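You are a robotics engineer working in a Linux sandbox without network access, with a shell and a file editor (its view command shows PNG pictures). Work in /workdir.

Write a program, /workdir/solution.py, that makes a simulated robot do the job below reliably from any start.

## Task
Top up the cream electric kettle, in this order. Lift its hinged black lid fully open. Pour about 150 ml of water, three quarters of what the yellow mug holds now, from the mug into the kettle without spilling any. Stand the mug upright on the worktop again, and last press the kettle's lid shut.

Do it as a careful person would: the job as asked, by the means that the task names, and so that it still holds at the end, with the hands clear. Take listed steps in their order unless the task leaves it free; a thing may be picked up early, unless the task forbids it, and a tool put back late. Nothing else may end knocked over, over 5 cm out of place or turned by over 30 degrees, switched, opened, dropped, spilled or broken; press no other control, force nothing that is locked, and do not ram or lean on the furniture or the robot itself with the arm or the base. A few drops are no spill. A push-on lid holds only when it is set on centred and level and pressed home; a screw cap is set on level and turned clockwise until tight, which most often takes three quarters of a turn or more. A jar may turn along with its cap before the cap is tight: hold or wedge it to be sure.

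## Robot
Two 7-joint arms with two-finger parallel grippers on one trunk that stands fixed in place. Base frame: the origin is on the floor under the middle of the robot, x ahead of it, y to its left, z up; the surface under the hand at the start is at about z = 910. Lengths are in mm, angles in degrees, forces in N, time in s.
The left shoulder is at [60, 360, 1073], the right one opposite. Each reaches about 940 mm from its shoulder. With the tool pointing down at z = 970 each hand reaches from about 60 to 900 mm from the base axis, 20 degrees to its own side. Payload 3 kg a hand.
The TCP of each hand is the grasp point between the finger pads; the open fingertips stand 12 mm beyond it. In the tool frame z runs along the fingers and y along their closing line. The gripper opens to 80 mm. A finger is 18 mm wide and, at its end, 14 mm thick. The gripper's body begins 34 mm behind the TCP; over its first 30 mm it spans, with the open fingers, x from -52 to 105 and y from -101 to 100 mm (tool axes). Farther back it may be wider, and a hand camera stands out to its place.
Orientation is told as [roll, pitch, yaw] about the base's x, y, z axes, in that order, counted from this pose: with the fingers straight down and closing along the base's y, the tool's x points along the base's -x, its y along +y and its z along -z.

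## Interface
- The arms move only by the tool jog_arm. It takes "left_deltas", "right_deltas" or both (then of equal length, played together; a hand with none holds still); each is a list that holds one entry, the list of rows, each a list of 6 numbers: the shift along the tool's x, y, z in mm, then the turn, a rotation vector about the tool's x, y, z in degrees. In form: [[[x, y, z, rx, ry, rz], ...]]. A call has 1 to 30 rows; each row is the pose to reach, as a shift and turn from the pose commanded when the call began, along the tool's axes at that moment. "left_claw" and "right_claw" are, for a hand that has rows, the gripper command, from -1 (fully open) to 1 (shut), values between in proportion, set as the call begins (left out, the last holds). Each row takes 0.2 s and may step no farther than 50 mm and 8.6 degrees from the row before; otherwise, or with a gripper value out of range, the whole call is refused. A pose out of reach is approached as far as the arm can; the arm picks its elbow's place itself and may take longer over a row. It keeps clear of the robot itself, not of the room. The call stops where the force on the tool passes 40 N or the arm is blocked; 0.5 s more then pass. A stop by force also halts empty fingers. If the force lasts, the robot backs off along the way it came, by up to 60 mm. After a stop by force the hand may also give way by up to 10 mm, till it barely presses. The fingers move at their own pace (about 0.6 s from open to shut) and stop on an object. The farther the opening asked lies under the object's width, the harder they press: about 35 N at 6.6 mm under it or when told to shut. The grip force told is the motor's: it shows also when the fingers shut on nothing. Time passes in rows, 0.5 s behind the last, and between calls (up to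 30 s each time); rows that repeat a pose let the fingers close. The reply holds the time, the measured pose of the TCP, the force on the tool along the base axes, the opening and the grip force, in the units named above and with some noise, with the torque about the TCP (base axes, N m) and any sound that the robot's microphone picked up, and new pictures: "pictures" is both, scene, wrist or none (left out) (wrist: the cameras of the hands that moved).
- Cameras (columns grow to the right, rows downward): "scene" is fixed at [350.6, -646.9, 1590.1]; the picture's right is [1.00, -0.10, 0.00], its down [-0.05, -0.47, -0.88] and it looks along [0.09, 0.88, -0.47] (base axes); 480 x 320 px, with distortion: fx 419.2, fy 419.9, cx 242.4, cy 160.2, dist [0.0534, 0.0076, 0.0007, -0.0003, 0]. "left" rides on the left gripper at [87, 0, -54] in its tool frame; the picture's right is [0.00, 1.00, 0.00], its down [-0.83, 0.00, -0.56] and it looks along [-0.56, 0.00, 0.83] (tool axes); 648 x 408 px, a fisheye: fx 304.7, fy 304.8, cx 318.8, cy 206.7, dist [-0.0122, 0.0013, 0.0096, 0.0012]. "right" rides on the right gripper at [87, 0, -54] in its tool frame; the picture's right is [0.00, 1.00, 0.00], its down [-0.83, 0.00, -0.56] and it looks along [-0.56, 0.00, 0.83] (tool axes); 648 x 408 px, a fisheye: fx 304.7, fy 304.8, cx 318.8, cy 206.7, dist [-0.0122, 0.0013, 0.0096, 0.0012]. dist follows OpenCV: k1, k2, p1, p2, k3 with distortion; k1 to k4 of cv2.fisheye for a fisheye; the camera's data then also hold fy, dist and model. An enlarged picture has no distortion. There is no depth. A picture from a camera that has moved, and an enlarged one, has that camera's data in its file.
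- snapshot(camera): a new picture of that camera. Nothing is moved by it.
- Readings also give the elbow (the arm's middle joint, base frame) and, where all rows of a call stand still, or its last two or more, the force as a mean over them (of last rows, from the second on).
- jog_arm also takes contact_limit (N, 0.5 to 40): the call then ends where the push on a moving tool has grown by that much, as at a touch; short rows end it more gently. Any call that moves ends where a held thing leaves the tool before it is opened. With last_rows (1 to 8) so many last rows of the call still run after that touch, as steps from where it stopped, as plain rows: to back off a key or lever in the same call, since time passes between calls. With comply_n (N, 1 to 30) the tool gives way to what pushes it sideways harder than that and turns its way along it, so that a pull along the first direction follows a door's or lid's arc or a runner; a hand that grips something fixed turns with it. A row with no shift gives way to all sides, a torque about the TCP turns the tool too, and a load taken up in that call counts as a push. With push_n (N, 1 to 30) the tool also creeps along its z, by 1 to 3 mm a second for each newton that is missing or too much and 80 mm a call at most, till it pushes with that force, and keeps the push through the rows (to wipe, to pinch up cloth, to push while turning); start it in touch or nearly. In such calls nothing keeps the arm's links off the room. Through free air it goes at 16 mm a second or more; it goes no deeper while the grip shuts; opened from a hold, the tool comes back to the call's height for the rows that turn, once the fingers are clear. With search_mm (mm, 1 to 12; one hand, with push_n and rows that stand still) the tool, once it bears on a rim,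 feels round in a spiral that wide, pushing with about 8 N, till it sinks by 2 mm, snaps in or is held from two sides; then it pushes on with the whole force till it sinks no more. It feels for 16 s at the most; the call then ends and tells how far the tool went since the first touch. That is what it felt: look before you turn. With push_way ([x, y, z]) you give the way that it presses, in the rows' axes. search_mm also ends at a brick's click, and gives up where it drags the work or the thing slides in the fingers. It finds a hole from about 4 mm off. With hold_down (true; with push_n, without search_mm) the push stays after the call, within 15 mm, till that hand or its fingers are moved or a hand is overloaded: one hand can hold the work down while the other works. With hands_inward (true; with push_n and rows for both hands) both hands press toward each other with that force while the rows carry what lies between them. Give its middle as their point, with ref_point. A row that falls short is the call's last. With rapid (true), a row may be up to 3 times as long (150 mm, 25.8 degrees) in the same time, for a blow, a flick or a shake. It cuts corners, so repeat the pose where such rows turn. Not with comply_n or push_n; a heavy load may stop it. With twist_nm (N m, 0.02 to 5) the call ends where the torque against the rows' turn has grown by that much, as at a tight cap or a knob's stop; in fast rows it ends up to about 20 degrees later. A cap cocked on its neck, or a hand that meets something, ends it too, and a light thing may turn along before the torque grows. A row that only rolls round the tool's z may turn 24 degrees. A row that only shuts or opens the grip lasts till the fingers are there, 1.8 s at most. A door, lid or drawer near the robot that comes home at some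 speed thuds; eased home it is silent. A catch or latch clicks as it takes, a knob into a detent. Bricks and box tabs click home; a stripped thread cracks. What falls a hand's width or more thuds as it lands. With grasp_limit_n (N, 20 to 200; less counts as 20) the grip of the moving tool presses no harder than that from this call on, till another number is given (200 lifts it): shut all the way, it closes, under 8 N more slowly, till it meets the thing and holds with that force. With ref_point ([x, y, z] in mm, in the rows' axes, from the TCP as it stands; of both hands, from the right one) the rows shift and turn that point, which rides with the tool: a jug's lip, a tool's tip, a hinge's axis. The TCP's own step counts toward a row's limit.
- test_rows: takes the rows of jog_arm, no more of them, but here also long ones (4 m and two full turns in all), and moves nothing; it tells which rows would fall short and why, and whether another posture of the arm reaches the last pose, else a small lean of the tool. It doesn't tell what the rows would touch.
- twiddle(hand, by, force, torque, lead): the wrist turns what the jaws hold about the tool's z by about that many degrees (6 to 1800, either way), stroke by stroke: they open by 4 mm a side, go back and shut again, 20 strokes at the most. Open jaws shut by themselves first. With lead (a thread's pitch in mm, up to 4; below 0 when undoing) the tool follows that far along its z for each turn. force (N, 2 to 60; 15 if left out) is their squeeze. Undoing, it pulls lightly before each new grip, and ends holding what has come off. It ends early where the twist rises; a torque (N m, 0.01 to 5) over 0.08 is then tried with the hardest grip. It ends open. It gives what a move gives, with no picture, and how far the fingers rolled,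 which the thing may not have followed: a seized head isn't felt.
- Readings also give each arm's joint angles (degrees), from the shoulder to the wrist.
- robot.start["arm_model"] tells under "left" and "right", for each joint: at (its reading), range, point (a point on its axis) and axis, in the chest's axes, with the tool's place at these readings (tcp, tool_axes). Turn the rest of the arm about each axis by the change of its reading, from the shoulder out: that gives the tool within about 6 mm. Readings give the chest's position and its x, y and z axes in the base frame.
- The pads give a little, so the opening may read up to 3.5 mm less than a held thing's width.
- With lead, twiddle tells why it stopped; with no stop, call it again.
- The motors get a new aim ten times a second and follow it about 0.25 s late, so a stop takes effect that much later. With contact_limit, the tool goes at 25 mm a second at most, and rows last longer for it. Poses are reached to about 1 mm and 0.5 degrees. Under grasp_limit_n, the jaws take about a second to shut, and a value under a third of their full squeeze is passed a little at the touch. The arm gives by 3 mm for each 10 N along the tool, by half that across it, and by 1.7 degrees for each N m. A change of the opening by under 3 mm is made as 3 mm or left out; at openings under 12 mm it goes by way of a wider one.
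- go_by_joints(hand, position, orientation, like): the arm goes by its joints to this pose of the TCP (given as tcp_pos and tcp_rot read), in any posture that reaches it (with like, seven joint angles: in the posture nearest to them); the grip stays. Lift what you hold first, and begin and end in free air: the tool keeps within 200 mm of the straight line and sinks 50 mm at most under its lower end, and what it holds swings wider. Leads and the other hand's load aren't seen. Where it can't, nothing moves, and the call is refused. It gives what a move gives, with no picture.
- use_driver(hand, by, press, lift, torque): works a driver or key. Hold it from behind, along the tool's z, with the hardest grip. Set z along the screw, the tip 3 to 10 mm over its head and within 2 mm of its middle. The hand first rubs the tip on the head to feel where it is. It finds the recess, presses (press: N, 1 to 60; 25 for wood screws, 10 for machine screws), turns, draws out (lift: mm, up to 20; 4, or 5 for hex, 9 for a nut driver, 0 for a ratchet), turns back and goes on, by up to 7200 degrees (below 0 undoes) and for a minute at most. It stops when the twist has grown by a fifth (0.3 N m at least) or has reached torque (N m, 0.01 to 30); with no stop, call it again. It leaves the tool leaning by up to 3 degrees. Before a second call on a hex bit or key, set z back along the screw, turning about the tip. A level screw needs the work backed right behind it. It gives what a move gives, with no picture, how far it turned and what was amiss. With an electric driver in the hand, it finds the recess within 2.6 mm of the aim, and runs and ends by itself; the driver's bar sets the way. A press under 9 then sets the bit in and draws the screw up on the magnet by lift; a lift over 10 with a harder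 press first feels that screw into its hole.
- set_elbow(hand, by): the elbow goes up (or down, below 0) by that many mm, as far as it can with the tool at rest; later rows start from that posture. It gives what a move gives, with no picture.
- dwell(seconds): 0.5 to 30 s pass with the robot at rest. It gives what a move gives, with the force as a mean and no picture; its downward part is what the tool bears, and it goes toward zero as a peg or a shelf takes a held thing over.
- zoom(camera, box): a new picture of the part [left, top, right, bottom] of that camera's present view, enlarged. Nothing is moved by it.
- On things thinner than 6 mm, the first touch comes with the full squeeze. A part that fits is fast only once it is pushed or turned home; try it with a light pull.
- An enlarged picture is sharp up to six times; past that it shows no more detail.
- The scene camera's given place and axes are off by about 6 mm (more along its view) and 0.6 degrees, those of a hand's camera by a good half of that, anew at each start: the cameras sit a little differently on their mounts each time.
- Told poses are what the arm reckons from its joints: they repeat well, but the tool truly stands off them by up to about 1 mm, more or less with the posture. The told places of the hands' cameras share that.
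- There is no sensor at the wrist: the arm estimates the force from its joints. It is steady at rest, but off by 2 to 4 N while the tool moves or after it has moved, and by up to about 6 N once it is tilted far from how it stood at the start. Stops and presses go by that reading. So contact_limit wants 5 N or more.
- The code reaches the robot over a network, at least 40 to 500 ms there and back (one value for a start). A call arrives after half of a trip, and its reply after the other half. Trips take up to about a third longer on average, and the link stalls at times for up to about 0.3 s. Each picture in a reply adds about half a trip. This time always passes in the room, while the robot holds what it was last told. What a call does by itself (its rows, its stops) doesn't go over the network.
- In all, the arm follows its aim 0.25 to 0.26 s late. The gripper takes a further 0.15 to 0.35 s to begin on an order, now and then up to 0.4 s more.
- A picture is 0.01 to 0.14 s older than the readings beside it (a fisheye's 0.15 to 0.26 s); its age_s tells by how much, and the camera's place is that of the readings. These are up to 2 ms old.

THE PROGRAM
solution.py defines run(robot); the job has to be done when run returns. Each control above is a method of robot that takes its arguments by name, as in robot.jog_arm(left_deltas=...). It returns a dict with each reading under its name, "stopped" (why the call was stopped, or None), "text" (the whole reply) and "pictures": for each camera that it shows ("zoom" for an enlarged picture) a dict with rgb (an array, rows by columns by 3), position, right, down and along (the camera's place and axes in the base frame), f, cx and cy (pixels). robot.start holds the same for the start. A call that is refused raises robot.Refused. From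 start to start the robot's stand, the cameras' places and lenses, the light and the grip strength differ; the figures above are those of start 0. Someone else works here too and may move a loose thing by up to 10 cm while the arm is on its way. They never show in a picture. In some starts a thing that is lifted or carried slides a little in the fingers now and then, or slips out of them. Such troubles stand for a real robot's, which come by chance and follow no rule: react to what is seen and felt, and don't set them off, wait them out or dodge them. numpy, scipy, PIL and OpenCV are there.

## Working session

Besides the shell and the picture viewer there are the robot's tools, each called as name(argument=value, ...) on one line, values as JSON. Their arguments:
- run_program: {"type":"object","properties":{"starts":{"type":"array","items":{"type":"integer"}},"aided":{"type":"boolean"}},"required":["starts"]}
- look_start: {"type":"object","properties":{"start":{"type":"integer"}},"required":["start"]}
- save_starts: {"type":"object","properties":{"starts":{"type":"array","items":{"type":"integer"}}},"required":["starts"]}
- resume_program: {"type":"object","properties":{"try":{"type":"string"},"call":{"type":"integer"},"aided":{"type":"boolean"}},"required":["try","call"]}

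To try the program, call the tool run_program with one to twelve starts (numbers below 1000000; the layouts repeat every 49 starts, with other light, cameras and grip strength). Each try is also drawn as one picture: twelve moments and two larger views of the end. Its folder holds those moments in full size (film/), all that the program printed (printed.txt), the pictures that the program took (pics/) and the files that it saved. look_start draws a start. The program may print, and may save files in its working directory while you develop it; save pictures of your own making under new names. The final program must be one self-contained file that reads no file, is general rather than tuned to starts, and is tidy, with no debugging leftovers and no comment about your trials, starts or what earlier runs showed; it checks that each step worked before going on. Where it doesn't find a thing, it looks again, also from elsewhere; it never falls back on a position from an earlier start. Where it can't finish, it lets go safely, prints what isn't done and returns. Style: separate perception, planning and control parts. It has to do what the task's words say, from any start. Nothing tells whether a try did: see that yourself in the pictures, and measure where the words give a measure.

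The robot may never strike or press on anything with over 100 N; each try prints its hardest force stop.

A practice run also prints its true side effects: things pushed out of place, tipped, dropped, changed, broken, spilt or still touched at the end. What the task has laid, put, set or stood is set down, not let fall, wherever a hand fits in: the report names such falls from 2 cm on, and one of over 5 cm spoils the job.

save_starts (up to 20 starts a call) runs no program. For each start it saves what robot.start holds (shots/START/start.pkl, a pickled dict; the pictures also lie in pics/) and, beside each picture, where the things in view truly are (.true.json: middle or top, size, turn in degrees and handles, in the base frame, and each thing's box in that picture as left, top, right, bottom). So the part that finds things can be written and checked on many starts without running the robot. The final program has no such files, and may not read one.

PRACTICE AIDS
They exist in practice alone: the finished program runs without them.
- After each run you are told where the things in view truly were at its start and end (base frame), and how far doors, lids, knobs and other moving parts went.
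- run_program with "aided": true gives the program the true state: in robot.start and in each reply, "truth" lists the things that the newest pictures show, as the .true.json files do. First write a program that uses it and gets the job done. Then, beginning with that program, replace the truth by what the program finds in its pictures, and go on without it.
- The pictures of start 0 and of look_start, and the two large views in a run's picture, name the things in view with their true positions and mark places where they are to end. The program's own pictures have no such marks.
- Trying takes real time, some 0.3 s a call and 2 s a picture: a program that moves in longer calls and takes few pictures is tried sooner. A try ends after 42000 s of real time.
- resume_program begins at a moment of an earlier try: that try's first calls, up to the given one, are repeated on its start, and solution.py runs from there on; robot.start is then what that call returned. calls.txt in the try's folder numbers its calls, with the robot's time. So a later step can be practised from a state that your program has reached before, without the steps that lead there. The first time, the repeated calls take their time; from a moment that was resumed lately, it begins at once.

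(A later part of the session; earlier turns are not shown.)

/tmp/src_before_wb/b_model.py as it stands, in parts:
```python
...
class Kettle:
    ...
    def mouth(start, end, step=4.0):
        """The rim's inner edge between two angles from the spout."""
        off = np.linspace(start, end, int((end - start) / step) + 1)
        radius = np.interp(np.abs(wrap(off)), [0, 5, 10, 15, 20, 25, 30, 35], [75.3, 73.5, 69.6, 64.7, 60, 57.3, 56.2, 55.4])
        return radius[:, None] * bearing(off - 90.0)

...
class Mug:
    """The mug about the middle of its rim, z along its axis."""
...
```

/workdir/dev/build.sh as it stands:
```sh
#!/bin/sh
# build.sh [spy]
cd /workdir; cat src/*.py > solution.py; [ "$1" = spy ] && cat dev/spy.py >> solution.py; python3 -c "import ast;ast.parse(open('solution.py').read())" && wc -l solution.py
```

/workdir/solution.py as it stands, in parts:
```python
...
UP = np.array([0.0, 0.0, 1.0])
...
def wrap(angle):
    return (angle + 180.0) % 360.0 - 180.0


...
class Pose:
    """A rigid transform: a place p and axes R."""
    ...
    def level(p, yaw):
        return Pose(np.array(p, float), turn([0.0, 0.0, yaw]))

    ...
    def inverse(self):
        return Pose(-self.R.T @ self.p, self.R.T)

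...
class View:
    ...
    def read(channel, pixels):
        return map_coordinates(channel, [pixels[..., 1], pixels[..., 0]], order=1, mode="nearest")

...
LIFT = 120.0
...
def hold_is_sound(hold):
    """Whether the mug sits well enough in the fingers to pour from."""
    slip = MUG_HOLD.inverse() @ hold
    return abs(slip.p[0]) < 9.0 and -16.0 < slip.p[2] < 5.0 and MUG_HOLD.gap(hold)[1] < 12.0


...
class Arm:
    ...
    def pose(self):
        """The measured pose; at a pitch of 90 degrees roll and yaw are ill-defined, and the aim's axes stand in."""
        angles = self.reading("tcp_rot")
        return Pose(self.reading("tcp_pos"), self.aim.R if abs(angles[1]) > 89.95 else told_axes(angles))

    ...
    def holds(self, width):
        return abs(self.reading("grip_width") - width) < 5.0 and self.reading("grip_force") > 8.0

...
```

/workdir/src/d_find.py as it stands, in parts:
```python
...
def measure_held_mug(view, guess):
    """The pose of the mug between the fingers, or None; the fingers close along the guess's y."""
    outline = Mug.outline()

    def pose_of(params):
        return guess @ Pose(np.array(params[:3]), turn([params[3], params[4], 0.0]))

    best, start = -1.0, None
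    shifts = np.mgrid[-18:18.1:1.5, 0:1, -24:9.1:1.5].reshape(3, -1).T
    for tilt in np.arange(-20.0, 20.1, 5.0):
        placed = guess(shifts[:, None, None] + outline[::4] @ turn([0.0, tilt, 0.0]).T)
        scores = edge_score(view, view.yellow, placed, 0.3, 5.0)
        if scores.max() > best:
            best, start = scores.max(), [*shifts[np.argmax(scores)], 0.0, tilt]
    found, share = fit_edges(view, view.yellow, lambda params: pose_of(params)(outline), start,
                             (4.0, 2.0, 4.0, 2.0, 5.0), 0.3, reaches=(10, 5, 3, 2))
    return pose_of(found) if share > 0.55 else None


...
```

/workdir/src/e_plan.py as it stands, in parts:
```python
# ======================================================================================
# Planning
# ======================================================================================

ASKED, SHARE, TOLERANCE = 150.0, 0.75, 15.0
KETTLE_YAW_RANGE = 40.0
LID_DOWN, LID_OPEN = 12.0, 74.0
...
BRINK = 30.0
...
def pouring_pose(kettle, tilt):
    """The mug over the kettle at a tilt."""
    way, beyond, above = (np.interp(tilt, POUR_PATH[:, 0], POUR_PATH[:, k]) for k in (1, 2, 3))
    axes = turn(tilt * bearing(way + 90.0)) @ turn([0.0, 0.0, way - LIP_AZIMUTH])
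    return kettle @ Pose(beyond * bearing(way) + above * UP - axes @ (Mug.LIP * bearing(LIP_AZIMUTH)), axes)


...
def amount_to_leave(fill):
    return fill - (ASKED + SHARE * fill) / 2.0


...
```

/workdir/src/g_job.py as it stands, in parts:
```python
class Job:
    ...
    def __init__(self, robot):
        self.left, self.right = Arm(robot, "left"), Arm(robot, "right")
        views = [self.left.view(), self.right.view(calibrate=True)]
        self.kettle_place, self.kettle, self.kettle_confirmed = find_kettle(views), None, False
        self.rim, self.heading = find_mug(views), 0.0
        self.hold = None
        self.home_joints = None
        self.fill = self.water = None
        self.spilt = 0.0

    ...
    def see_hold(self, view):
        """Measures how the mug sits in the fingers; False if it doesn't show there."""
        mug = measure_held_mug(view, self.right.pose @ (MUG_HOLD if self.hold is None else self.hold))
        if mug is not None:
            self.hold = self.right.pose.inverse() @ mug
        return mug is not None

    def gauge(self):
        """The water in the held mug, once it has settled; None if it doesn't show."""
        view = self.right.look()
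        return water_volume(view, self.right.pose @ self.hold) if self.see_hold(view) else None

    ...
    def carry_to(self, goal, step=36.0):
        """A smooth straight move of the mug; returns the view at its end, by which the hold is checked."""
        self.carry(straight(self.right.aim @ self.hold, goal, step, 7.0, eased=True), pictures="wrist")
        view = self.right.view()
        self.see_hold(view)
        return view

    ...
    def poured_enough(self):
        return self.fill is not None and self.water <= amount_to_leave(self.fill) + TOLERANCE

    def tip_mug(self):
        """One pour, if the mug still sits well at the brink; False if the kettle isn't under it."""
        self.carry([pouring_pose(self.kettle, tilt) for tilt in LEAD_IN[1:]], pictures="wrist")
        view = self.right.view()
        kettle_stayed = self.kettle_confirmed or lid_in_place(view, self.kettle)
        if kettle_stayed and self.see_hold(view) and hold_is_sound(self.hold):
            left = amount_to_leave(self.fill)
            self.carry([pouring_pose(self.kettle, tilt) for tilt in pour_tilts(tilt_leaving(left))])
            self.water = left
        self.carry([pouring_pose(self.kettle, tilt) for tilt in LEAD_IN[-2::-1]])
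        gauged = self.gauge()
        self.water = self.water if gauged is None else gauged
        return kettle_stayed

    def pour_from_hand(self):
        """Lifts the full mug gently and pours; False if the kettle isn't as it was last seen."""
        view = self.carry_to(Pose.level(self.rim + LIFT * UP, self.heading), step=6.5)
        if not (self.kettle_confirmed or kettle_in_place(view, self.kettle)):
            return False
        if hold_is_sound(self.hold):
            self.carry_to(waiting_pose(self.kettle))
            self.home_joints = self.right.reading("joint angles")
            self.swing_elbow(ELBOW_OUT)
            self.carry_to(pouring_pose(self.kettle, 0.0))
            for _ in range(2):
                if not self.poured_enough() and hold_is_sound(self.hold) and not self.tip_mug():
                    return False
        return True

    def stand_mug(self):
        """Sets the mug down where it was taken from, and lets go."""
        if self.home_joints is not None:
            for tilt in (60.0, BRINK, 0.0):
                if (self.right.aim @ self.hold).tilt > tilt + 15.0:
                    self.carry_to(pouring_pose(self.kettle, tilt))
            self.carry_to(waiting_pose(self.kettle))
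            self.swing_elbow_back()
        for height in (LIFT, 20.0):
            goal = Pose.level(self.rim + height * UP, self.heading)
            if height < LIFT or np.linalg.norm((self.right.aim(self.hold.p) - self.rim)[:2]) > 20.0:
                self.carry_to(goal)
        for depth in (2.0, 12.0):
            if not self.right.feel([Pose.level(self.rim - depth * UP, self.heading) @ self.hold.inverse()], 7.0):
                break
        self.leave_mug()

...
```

```bash
cd /workdir; grep -c "measure_held_mug  None" runs/01[3589]*/log.txt | grep -v ":0"; python3 - <<'EOF'
def sub(p,a,b):
    s=open(p).read(); assert s.count(a)==1,(p,a,s.count(a)); open(p,'w').write(s.replace(a,b))
g='src/g_job.py'
sub('src/d_find.py','-18:18.1:1.5, 0:1, -24:9.1:1.5','-18:18.1:1.5, 0:1, -33:9.1:1.5')
sub(g,'''        self.hold = None
        self.home_joints = None
        self.fill''','''        self.hold, self.hold_seen = None, False
        self.home_joints = None
        self.fill''')
sub(g,'''        if mug is not None:
            self.hold = self.right.pose.inverse() @ mug
        return mug is not None
''','''        self.hold_seen = mug is not None
        if self.hold_seen:
            self.hold = self.right.pose.inverse() @ mug
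        return self.hold_seen

    def holds_well(self):
        return self.hold_seen and hold_is_sound(self.hold)
''')
sub(g,"if kettle_stayed and self.see_hold(view) and hold_is_sound(self.hold):","if kettle_stayed and self.see_hold(view) and self.holds_well():")
sub(g,'''        if hold_is_sound(self.hold):
            self.carry_to(waiting''','''        if self.holds_well():
            self.carry_to(waiting''')
sub(g,"if not self.poured_enough() and hold_is_sound(self.hold) and not self.tip_mug():","if not self.poured_enough() and self.holds_well() and not self.tip_mug():")
sub(g,'''        for height in (LIFT, 20.0):
            goal = Pose.level(self.rim + height * UP, self.heading)
            if height < LIFT or np.linalg.norm((self.right.aim(self.hold.p) - self.rim)[:2]) > 20.0:
                self.carry_to(goal)
''','''        if np.linalg.norm((self.right.aim(self.hold.p) - self.rim)[:2]) > 20.0:
            self.carry_to(Pose.level(self.rim + LIFT * UP, self.heading))
        self.carry_to(Pose.level(self.rim + 35.0 * UP, self.heading))
''')
EOF
dev/build.sh; awk 'length>120{print FILENAME": "FNR": "length}' src/*.py; python3 - <<'EOF'
import ast,re,collections
s=open('/workdir/solution.py').read();t=ast.parse(s)
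names=set()
for n in ast.walk(t):
    if isinstance(n,(ast.FunctionDef,ast.ClassDef)): names.add(n.name)
    if isinstance(n,ast.Name) and isinstance(n.ctx,ast.Store): names.add(n.id)
    if isinstance(n,ast.Attribute) and isinstance(n.ctx,ast.Store): names.add(n.attr)
    if isinstance(n,ast.alias): names.add(n.asname or n.name)
print('used once:',[n for n in names if len(re.findall(r'\b'+n+r'\b',s))<2])
print([l for l in s.split('\n') if re.search(r'truth|open\(|print\(|trial|start \d',l)])
EOF
sed -n '/^class Job/,$p' solution.py
```

```text
1045 solution.py
src/b_model.py: 31: 125
used once: ['run', '__matmul__', '__call__']
['        print(f"Trouble: {trouble}.")', '        print(f"Not done: {\'; \'.join(undone)}.")', '        print(f"Done: about {job.fill - job.water:.0f} ml of the mug\'s {job.fill:.0f} ml poured, and the lid latched.")']
class Job:
    """The steps of the job, and what is known of the kettle and the mug."""

    def __init__(self, robot):
        self.left, self.right = Arm(robot, "left"), Arm(robot, "right")
        views = [self.left.view(), self.right.view(calibrate=True)]
        self.kettle_place, self.kettle, self.kettle_confirmed = find_kettle(views), None, False
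        self.rim, self.heading = find_mug(views), 0.0
        self.hold, self.hold_seen = None, False
        self.home_joints = None
        self.fill = self.water = None
        self.spilt = 0.0

    def get_ready(self):
        """Parks the left hand, and turns the right one so that its camera is on top when it points ahead."""
        self.left.go(Pose(np.array([280.0, self.left.aim.p[1], LEFT_PARK.p[2]]), LEFT_PARK.R))
        self.left.go(LEFT_PARK, claw=SHUT)
        for pose in RIGHT_TURN:
            self.right.go(pose, swing=8.0)

    # ---- looking ----

    def guesses(self, known, find):
        """Where a thing may be: where it was last seen, then where it shows from other places."""
        if known is not None:
            yield known
        for lookout in LOOKOUTS:
            self.right.go(self.right.aim.shifted(max(lookout.p[2] - self.right.aim.p[2], 0.0) * UP))
            self.right.go(lookout)
            view = self.right.look()
            guess = find([view, self.left.look()])
            guess = find([view]) if guess is None else guess
            if guess is not None:
                yield guess

    def locate_kettle(self):
        """Measures the kettle from above; returns how far its lid is open."""
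        for guess in self.guesses(self.kettle_place, find_kettle):
            for _ in range(3):
                self.right.go(kettle_view(guess), claw=OPEN)
                view = self.right.look(calibrate=True)
                kettle = measure_kettle(view, guess)
                if kettle is None or abs(kettle.yaw) > KETTLE_YAW_RANGE:
                    break
                moved, guess = np.linalg.norm(kettle.p - guess), kettle.p
                if moved < 25.0:
                    self.kettle_place, self.kettle = guess, kettle
                    return lid_angle(view, kettle)
        raise Failed("the kettle isn't to be seen standing so that the hands get at it")

    def locate_mug(self):
        """Measures the standing mug from above; returns where its handle points."""
        for guess in self.guesses(self.rim, find_mug):
            for _ in range(3):
                self.right.go(mug_view(guess, self.heading), claw=OPEN)
                view = self.right.look(calibrate=True)
                rim = see_mug(view)
                if rim is None:
                    break
                moved, guess = np.linalg.norm(rim - guess), rim
                handle = handle_azimuth(view, rim)
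                if moved < 20.0 and handle is not None:
                    self.rim = rim
                    return handle
        raise Failed("no upright mug is to be found")

    def see_hold(self, view):
        """Measures how the mug sits in the fingers; False if it doesn't show there."""
        mug = measure_held_mug(view, self.right.pose @ (MUG_HOLD if self.hold is None else self.hold))
        self.hold_seen = mug is not None
        if self.hold_seen:
            self.hold = self.right.pose.inverse() @ mug
        return self.hold_seen

    def holds_well(self):
        return self.hold_seen and hold_is_sound(self.hold)

    def gauge(self):
        """The water in the held mug, once it has settled; None if it doesn't show."""
        view = self.right.look()
        return water_volume(view, self.right.pose @ self.hold) if self.see_hold(view) else None

    # ---- the lid ----

    def take_knob(self, angle):
        self.right.feel([knob_grip(self.kettle, angle)], 10.0)
        self.right.grip(SHUT)
        return self.right.holds(Kettle.KNOB_WIDTH)

    def leave_knob(self):
        self.right.grip(AJAR)
        self.right.go(self.right.aim.backed(70.0), step=15.0)

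    def swing_lid(self, angles):
        arrived = self.right.follow([knob_grip(self.kettle, angle) for angle in angles])
        return arrived and self.right.holds(Kettle.KNOB_WIDTH)

    def steady_kettle(self, force):
        press = handle_press(self.kettle)
        self.left.go_by_joints(press.shifted(self.kettle.R @ [0.0, 60.0, 70.0]), LEFT_REACHING)
        self.left.go(press.shifted(20.0 * UP), step=15.0)
        if not self.left.feel([press.shifted(-10.0 * UP)], 6.0):
            self.left.press_down(force)

    def free_kettle(self):
        self.left.follow(straight(self.left.aim, self.left.aim.shifted(self.kettle.R @ [0.0, 10.0, 40.0]), 10.0, 2.0))
        self.left.go(self.left.aim.shifted(self.kettle.R @ [0.0, 55.0, 30.0]))
        self.left.go_by_joints(LEFT_PARK, LEFT_PARKED)

    def unlatch_lid(self, force):
        """Pulls the lid off its catch while the other hand keeps the kettle down; True with the knob in hand."""
        self.right.go(knob_grip(self.kettle, 0.0).backed(85.0), claw=AJAR)
        kettle = measure_kettle(self.right.look(), self.kettle.p)
        if kettle is None or max(kettle.gap(self.kettle)) > 10.0:
            return False
        self.kettle = kettle
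        self.steady_kettle(force)
        unlatched = self.take_knob(0.0) and self.swing_lid(np.arange(1.0, 15.1, 1.0))
        if not unlatched:
            self.leave_knob()
        self.free_kettle()
        return unlatched

    def reach_knob(self, angle):
        """Takes the knob of a lid that is off its catch."""
        self.right.go(kettle_front(self.kettle), claw=AJAR)
        self.right.go(knob_grip(self.kettle, angle).backed(70.0))
        if self.take_knob(angle):
            return True
        self.leave_knob()
        self.right.go(kettle_front(self.kettle))
        return False

    def open_lid(self):
        angle = self.locate_kettle()
        for force in (20.0, 25.0, 30.0, 30.0):
            if angle >= LID_OPEN:
                break
            if self.unlatch_lid(force) if angle < LID_DOWN else self.reach_knob(angle):
                self.swing_lid([*np.arange(max(angle, 15.0) + 4.0, Kettle.OPEN, 4.0), Kettle.OPEN + 1.0])
                self.leave_knob()
                self.right.go(kettle_front(self.kettle))
            angle = self.locate_kettle()
        if angle < LID_OPEN:
            raise Failed("the lid doesn't open")

    def shut_lid(self):
        angle = self.locate_kettle()
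        for force in (20.0, 30.0, 38.0):
            angle = Kettle.OPEN if angle >= LID_OPEN else angle
            clicked = False
            if self.reach_knob(angle):
                if angle < LID_DOWN or self.swing_lid([*np.arange(angle - 4.0, 8.0, -4.0), 7.0]):
                    self.right.feel([knob_grip(self.kettle, -force / 5.0)], force)
                    clicked = "click" in self.right.reply["text"]
                self.leave_knob()
            angle = self.locate_kettle()
            if clicked and angle < LID_DOWN:
                return
        raise Failed("the lid wasn't heard to latch")

    # ---- the mug ----

    def take_mug(self, handle):
        """Grips the standing mug; False if it has to be looked for afresh."""
        heading = grip_heading(handle)
        if heading is None:
            raise Failed("the mug's handle is in the way of the fingers or of the water")
        self.heading = heading
        self.right.go(mug_standoff(self.rim, heading))
        rim = see_mug(self.right.look())
        if rim is None or np.linalg.norm(rim - self.rim) > 6.0:
            self.rim = self.rim if rim is None else rim
            self.right.go(self.right.aim.shifted(70.0 * UP))
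            return False
        across = bearing(heading + 90.0)
        self.rim = self.rim + across * (across @ (rim - self.rim))
        grip = mug_grip(self.rim, heading)
        self.right.feel([grip.backed(30.0), grip], 8.0, pictures="wrist")
        if self.see_hold(self.right.view()) and abs(self.hold.p[2] - MUG_HOLD.p[2]) < 7.0:
            self.right.grip(SHUT)
            gauged = self.gauge()
            if self.right.holds(Mug.WIDTH):
                self.rim = self.right.pose(self.hold.p)
                self.note_fill(gauged)
                return True
        self.leave_mug()
        return False

    def note_fill(self, gauged):
        """Notes what the mug holds at first, or what it has lost since it was last in hand."""
        if self.fill is None:
            self.fill = self.water = likely_fill(gauged)
        elif gauged is not None and gauged < self.water - TOLERANCE:
            lost = self.water - gauged
            self.fill, self.water, self.spilt = self.fill - lost, gauged, self.spilt + lost

    def leave_mug(self):
        self.hold = None
        self.right.grip(OPEN)
        self.right.go(self.right.aim.backed(30.0), step=8.0)
        self.right.go(self.right.aim.backed(45.0).shifted(20.0 * UP), step=15.0)

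    def carry(self, poses, **options):
        """Takes the mug through poses of its own."""
        arrived = self.right.follow([pose @ self.hold.inverse() for pose in poses], **options)
        if not self.right.holds(Mug.WIDTH):
            raise Failed("the mug slipped out of the fingers")
        if not arrived:
            raise Failed(f"the mug didn't get where it should: {self.right.reply['stopped'] or 'out of reach'}")

    def carry_to(self, goal, step=36.0):
        """A smooth straight move of the mug; returns the view at its end, by which the hold is checked."""
        self.carry(straight(self.right.aim @ self.hold, goal, step, 7.0, eased=True), pictures="wrist")
        view = self.right.view()
        self.see_hold(view)
        return view

    def swing_elbow(self, joints):
        """Changes the right arm's posture, in two legs so that the mug stays upright and in its place."""
        for posture in ((self.right.reading("joint angles") + joints) / 2.0, joints):
            self.right.go_by_joints(self.right.aim, posture)

    def swing_elbow_back(self):
        if self.home_joints is not None:
            self.swing_elbow(self.home_joints)
            self.home_joints = None

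    def poured_enough(self):
        return self.fill is not None and self.water <= amount_to_leave(self.fill) + TOLERANCE

    def tip_mug(self):
        """One pour, if the mug still sits well at the brink; False if the kettle isn't under it."""
        self.carry([pouring_pose(self.kettle, tilt) for tilt in LEAD_IN[1:]], pictures="wrist")
        view = self.right.view()
        kettle_stayed = self.kettle_confirmed or lid_in_place(view, self.kettle)
        if kettle_stayed and self.see_hold(view) and self.holds_well():
            left = amount_to_leave(self.fill)
            self.carry([pouring_pose(self.kettle, tilt) for tilt in pour_tilts(tilt_leaving(left))])
            self.water = left
        self.carry([pouring_pose(self.kettle, tilt) for tilt in LEAD_IN[-2::-1]])
        gauged = self.gauge()
        self.water = self.water if gauged is None else gauged
        return kettle_stayed

    def pour_from_hand(self):
        """Lifts the full mug gently and pours; False if the kettle isn't as it was last seen."""
        view = self.carry_to(Pose.level(self.rim + LIFT * UP, self.heading), step=6.5)
        if not (self.kettle_confirmed or kettle_in_place(view, self.kettle)):
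            return False
        if self.holds_well():
            self.carry_to(waiting_pose(self.kettle))
            self.home_joints = self.right.reading("joint angles")
            self.swing_elbow(ELBOW_OUT)
            self.carry_to(pouring_pose(self.kettle, 0.0))
            for _ in range(2):
                if not self.poured_enough() and self.holds_well() and not self.tip_mug():
                    return False
        return True

    def stand_mug(self):
        """Sets the mug down where it was taken from, and lets go."""
        if self.home_joints is not None:
            for tilt in (60.0, BRINK, 0.0):
                if (self.right.aim @ self.hold).tilt > tilt + 15.0:
                    self.carry_to(pouring_pose(self.kettle, tilt))
            self.carry_to(waiting_pose(self.kettle))
            self.swing_elbow_back()
        if np.linalg.norm((self.right.aim(self.hold.p) - self.rim)[:2]) > 20.0:
            self.carry_to(Pose.level(self.rim + LIFT * UP, self.heading))
        self.carry_to(Pose.level(self.rim + 35.0 * UP, self.heading))
        for depth in (2.0, 12.0):
            if not self.right.feel([Pose.level(self.rim - depth * UP, self.heading) @ self.hold.inverse()], 7.0):
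                break
        self.leave_mug()

    def recheck_kettle(self):
        """Measures the kettle anew, and opens it again if need be; that outweighs a glimpse past the mug."""
        before = self.kettle
        self.right.go(mug_view(self.rim, self.heading))
        self.open_lid()
        self.kettle_confirmed = max(before.gap(self.kettle)) < 5.0

    def pour(self):
        for _ in range(5):
            handle = self.locate_mug()
            if self.poured_enough():
                self.right.go(kettle_front(self.kettle))
                return
            if self.take_mug(handle):
                kettle_stayed = self.pour_from_hand()
                self.stand_mug()
                if not kettle_stayed:
                    self.recheck_kettle()
        raise Failed("the mug couldn't be held well enough to pour")

    # ---- after a failed step ----

    def clear_right_hand(self):
        if self.hold is not None and self.right.holds(Mug.WIDTH):
            self.stand_mug()
        else:
            self.hold = None
            self.right.grip(AJAR if self.right.holds(Kettle.KNOB_WIDTH) else OPEN)
            self.right.feel([self.right.aim.backed(70.0).shifted(20.0 * UP)], 15.0)
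        if self.home_joints is not None:
            self.right.go(waiting_pose(self.kettle) @ MUG_HOLD.inverse())
            self.swing_elbow_back()
        if self.kettle is not None:
            self.right.go(kettle_front(self.kettle))

    def clear_left_hand(self):
        if self.kettle is not None and self.left.aim.gap(LEFT_PARK)[0] > 30.0:
            self.free_kettle()


def attempt(robot, step):
    """Runs a step; False, with the reason printed, if it fails."""
    try:
        step()
    except (Failed, robot.Refused) as trouble:
        print(f"Trouble: {trouble}.")
        return False
    return True


def achieve(robot, job, step):
    """Runs a step, and after a failure clears the hands and begins it afresh."""
    for _ in range(3):
        if attempt(robot, step):
            return True
        if not all([attempt(robot, job.clear_right_hand), attempt(robot, job.clear_left_hand)]):
            break
    return False


def run(robot):
    job = Job(robot)
    steps = [("bring the hands into place", job.get_ready), ("open the lid", job.open_lid),
             ("pour the water and stand the mug back", job.pour), ("shut the lid", job.shut_lid)]
    while steps and achieve(robot, job, steps[0][1]):
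        steps.pop(0)
    undone = [name for name, _ in steps]
    if job.spilt:
        undone.append(f"spill nothing (about {job.spilt:.0f} ml were lost)")
    if undone:
        print(f"Not done: {'; '.join(undone)}.")
    else:
        print(f"Done: about {job.fill - job.water:.0f} ml of the mug's {job.fill:.0f} ml poured, and the lid latched.")
```

```bash
cd /workdir; python3 - <<'EOF'
def sub(p,a,b):
    s=open(p).read(); assert s.count(a)==1,(p,a,s.count(a)); open(p,'w').write(s.replace(a,b))
g='src/g_job.py'
sub(g,'''        gauged = self.gauge()
        self.water = self.water if gauged is None else gauged
        return kettle_stayed
''','''        self.note_rest()
        return kettle_stayed
''')
sub(g,'''    def leave_mug(self):
''','''    def note_rest(self):
        """Notes what a pour has left in the mug."""
        gauged = self.gauge()
        self.water = self.water if gauged is None else gauged

    def leave_mug(self):
''')
sub(g,'''            for tilt in (60.0, BRINK, 0.0):
                if (self.right.aim @ self.hold).tilt > tilt + 15.0:
                    self.carry_to(pouring_pose(self.kettle, tilt))
            self.carry_to(waiting''','''            self.carry_to(waiting''')
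sub(g,'''    def clear_right_hand(self):
        if self.hold is not None and self.right.holds(Mug.WIDTH):
            self.stand_mug()
''','''    def break_off_pour(self):
        """Turns the mug upright over the kettle."""
        for tilt in (60.0, BRINK, 0.0):
            if (self.right.aim @ self.hold).tilt > tilt + 15.0:
                self.carry_to(pouring_pose(self.kettle, tilt))
        self.note_rest()

    def clear_right_hand(self):
        if self.hold is not None and self.right.holds(Mug.WIDTH):
            if self.home_joints is not None:
                self.break_off_pour()
            self.stand_mug()
''')
sub(g,'class Job:\n','''# ======================================================================================
# The job
# ======================================================================================

class Job:
''')
sub('src/e_plan.py','    return fill - (ASKED + SHARE * fill) / 2.0','    return max(fill - (ASKED + SHARE * fill) / 2.0, 0.0)')
sub('src/b_model.py','''        radius = np.interp(np.abs(wrap(off)), [0, 5, 10, 15, 20, 25, 30, 35], [75.3, 73.5, 69.6, 64.7, 60, 57.3, 56.2, 55.4])
''','''        spout = [75.3, 73.5, 69.6, 64.7, 60.0, 57.3, 56.2, 55.4]
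        radius = np.interp(np.abs(wrap(off)), 5.0 * np.arange(len(spout)), spout)
''')
EOF
cd dev; OMP_NUM_THREADS=1 python3 replay.py 019_start16,019_start17,019_start18,019_start19,019_start15 none; cd ..; dev/build.sh; awk 'length>120' solution.py; grep -nE "_Spy|_once|truth|log\.txt" solution.py; md5sum solution.py; cp solution.py dev/candidate1.py
```

```text
019_start16 Trouble: the mug didn't get where it should: out of reach. | DIVERGED call 46
019_start17 Trouble: the mug didn't get where it should: out of reach. | DIVERGED call 46
019_start18 Trouble: the mug didn't get where it should: out of reach. | DIVERGED call 46
019_start19 Trouble: the mug didn't get where it should: out of reach. | DIVERGED call 46
019_start15 Trouble: the mug didn't get where it should: out of reach. | DIVERGED call 34
1060 solution.py
d6f51c32ff7af9a2adb6fdcf2af81e81  solution.py
```

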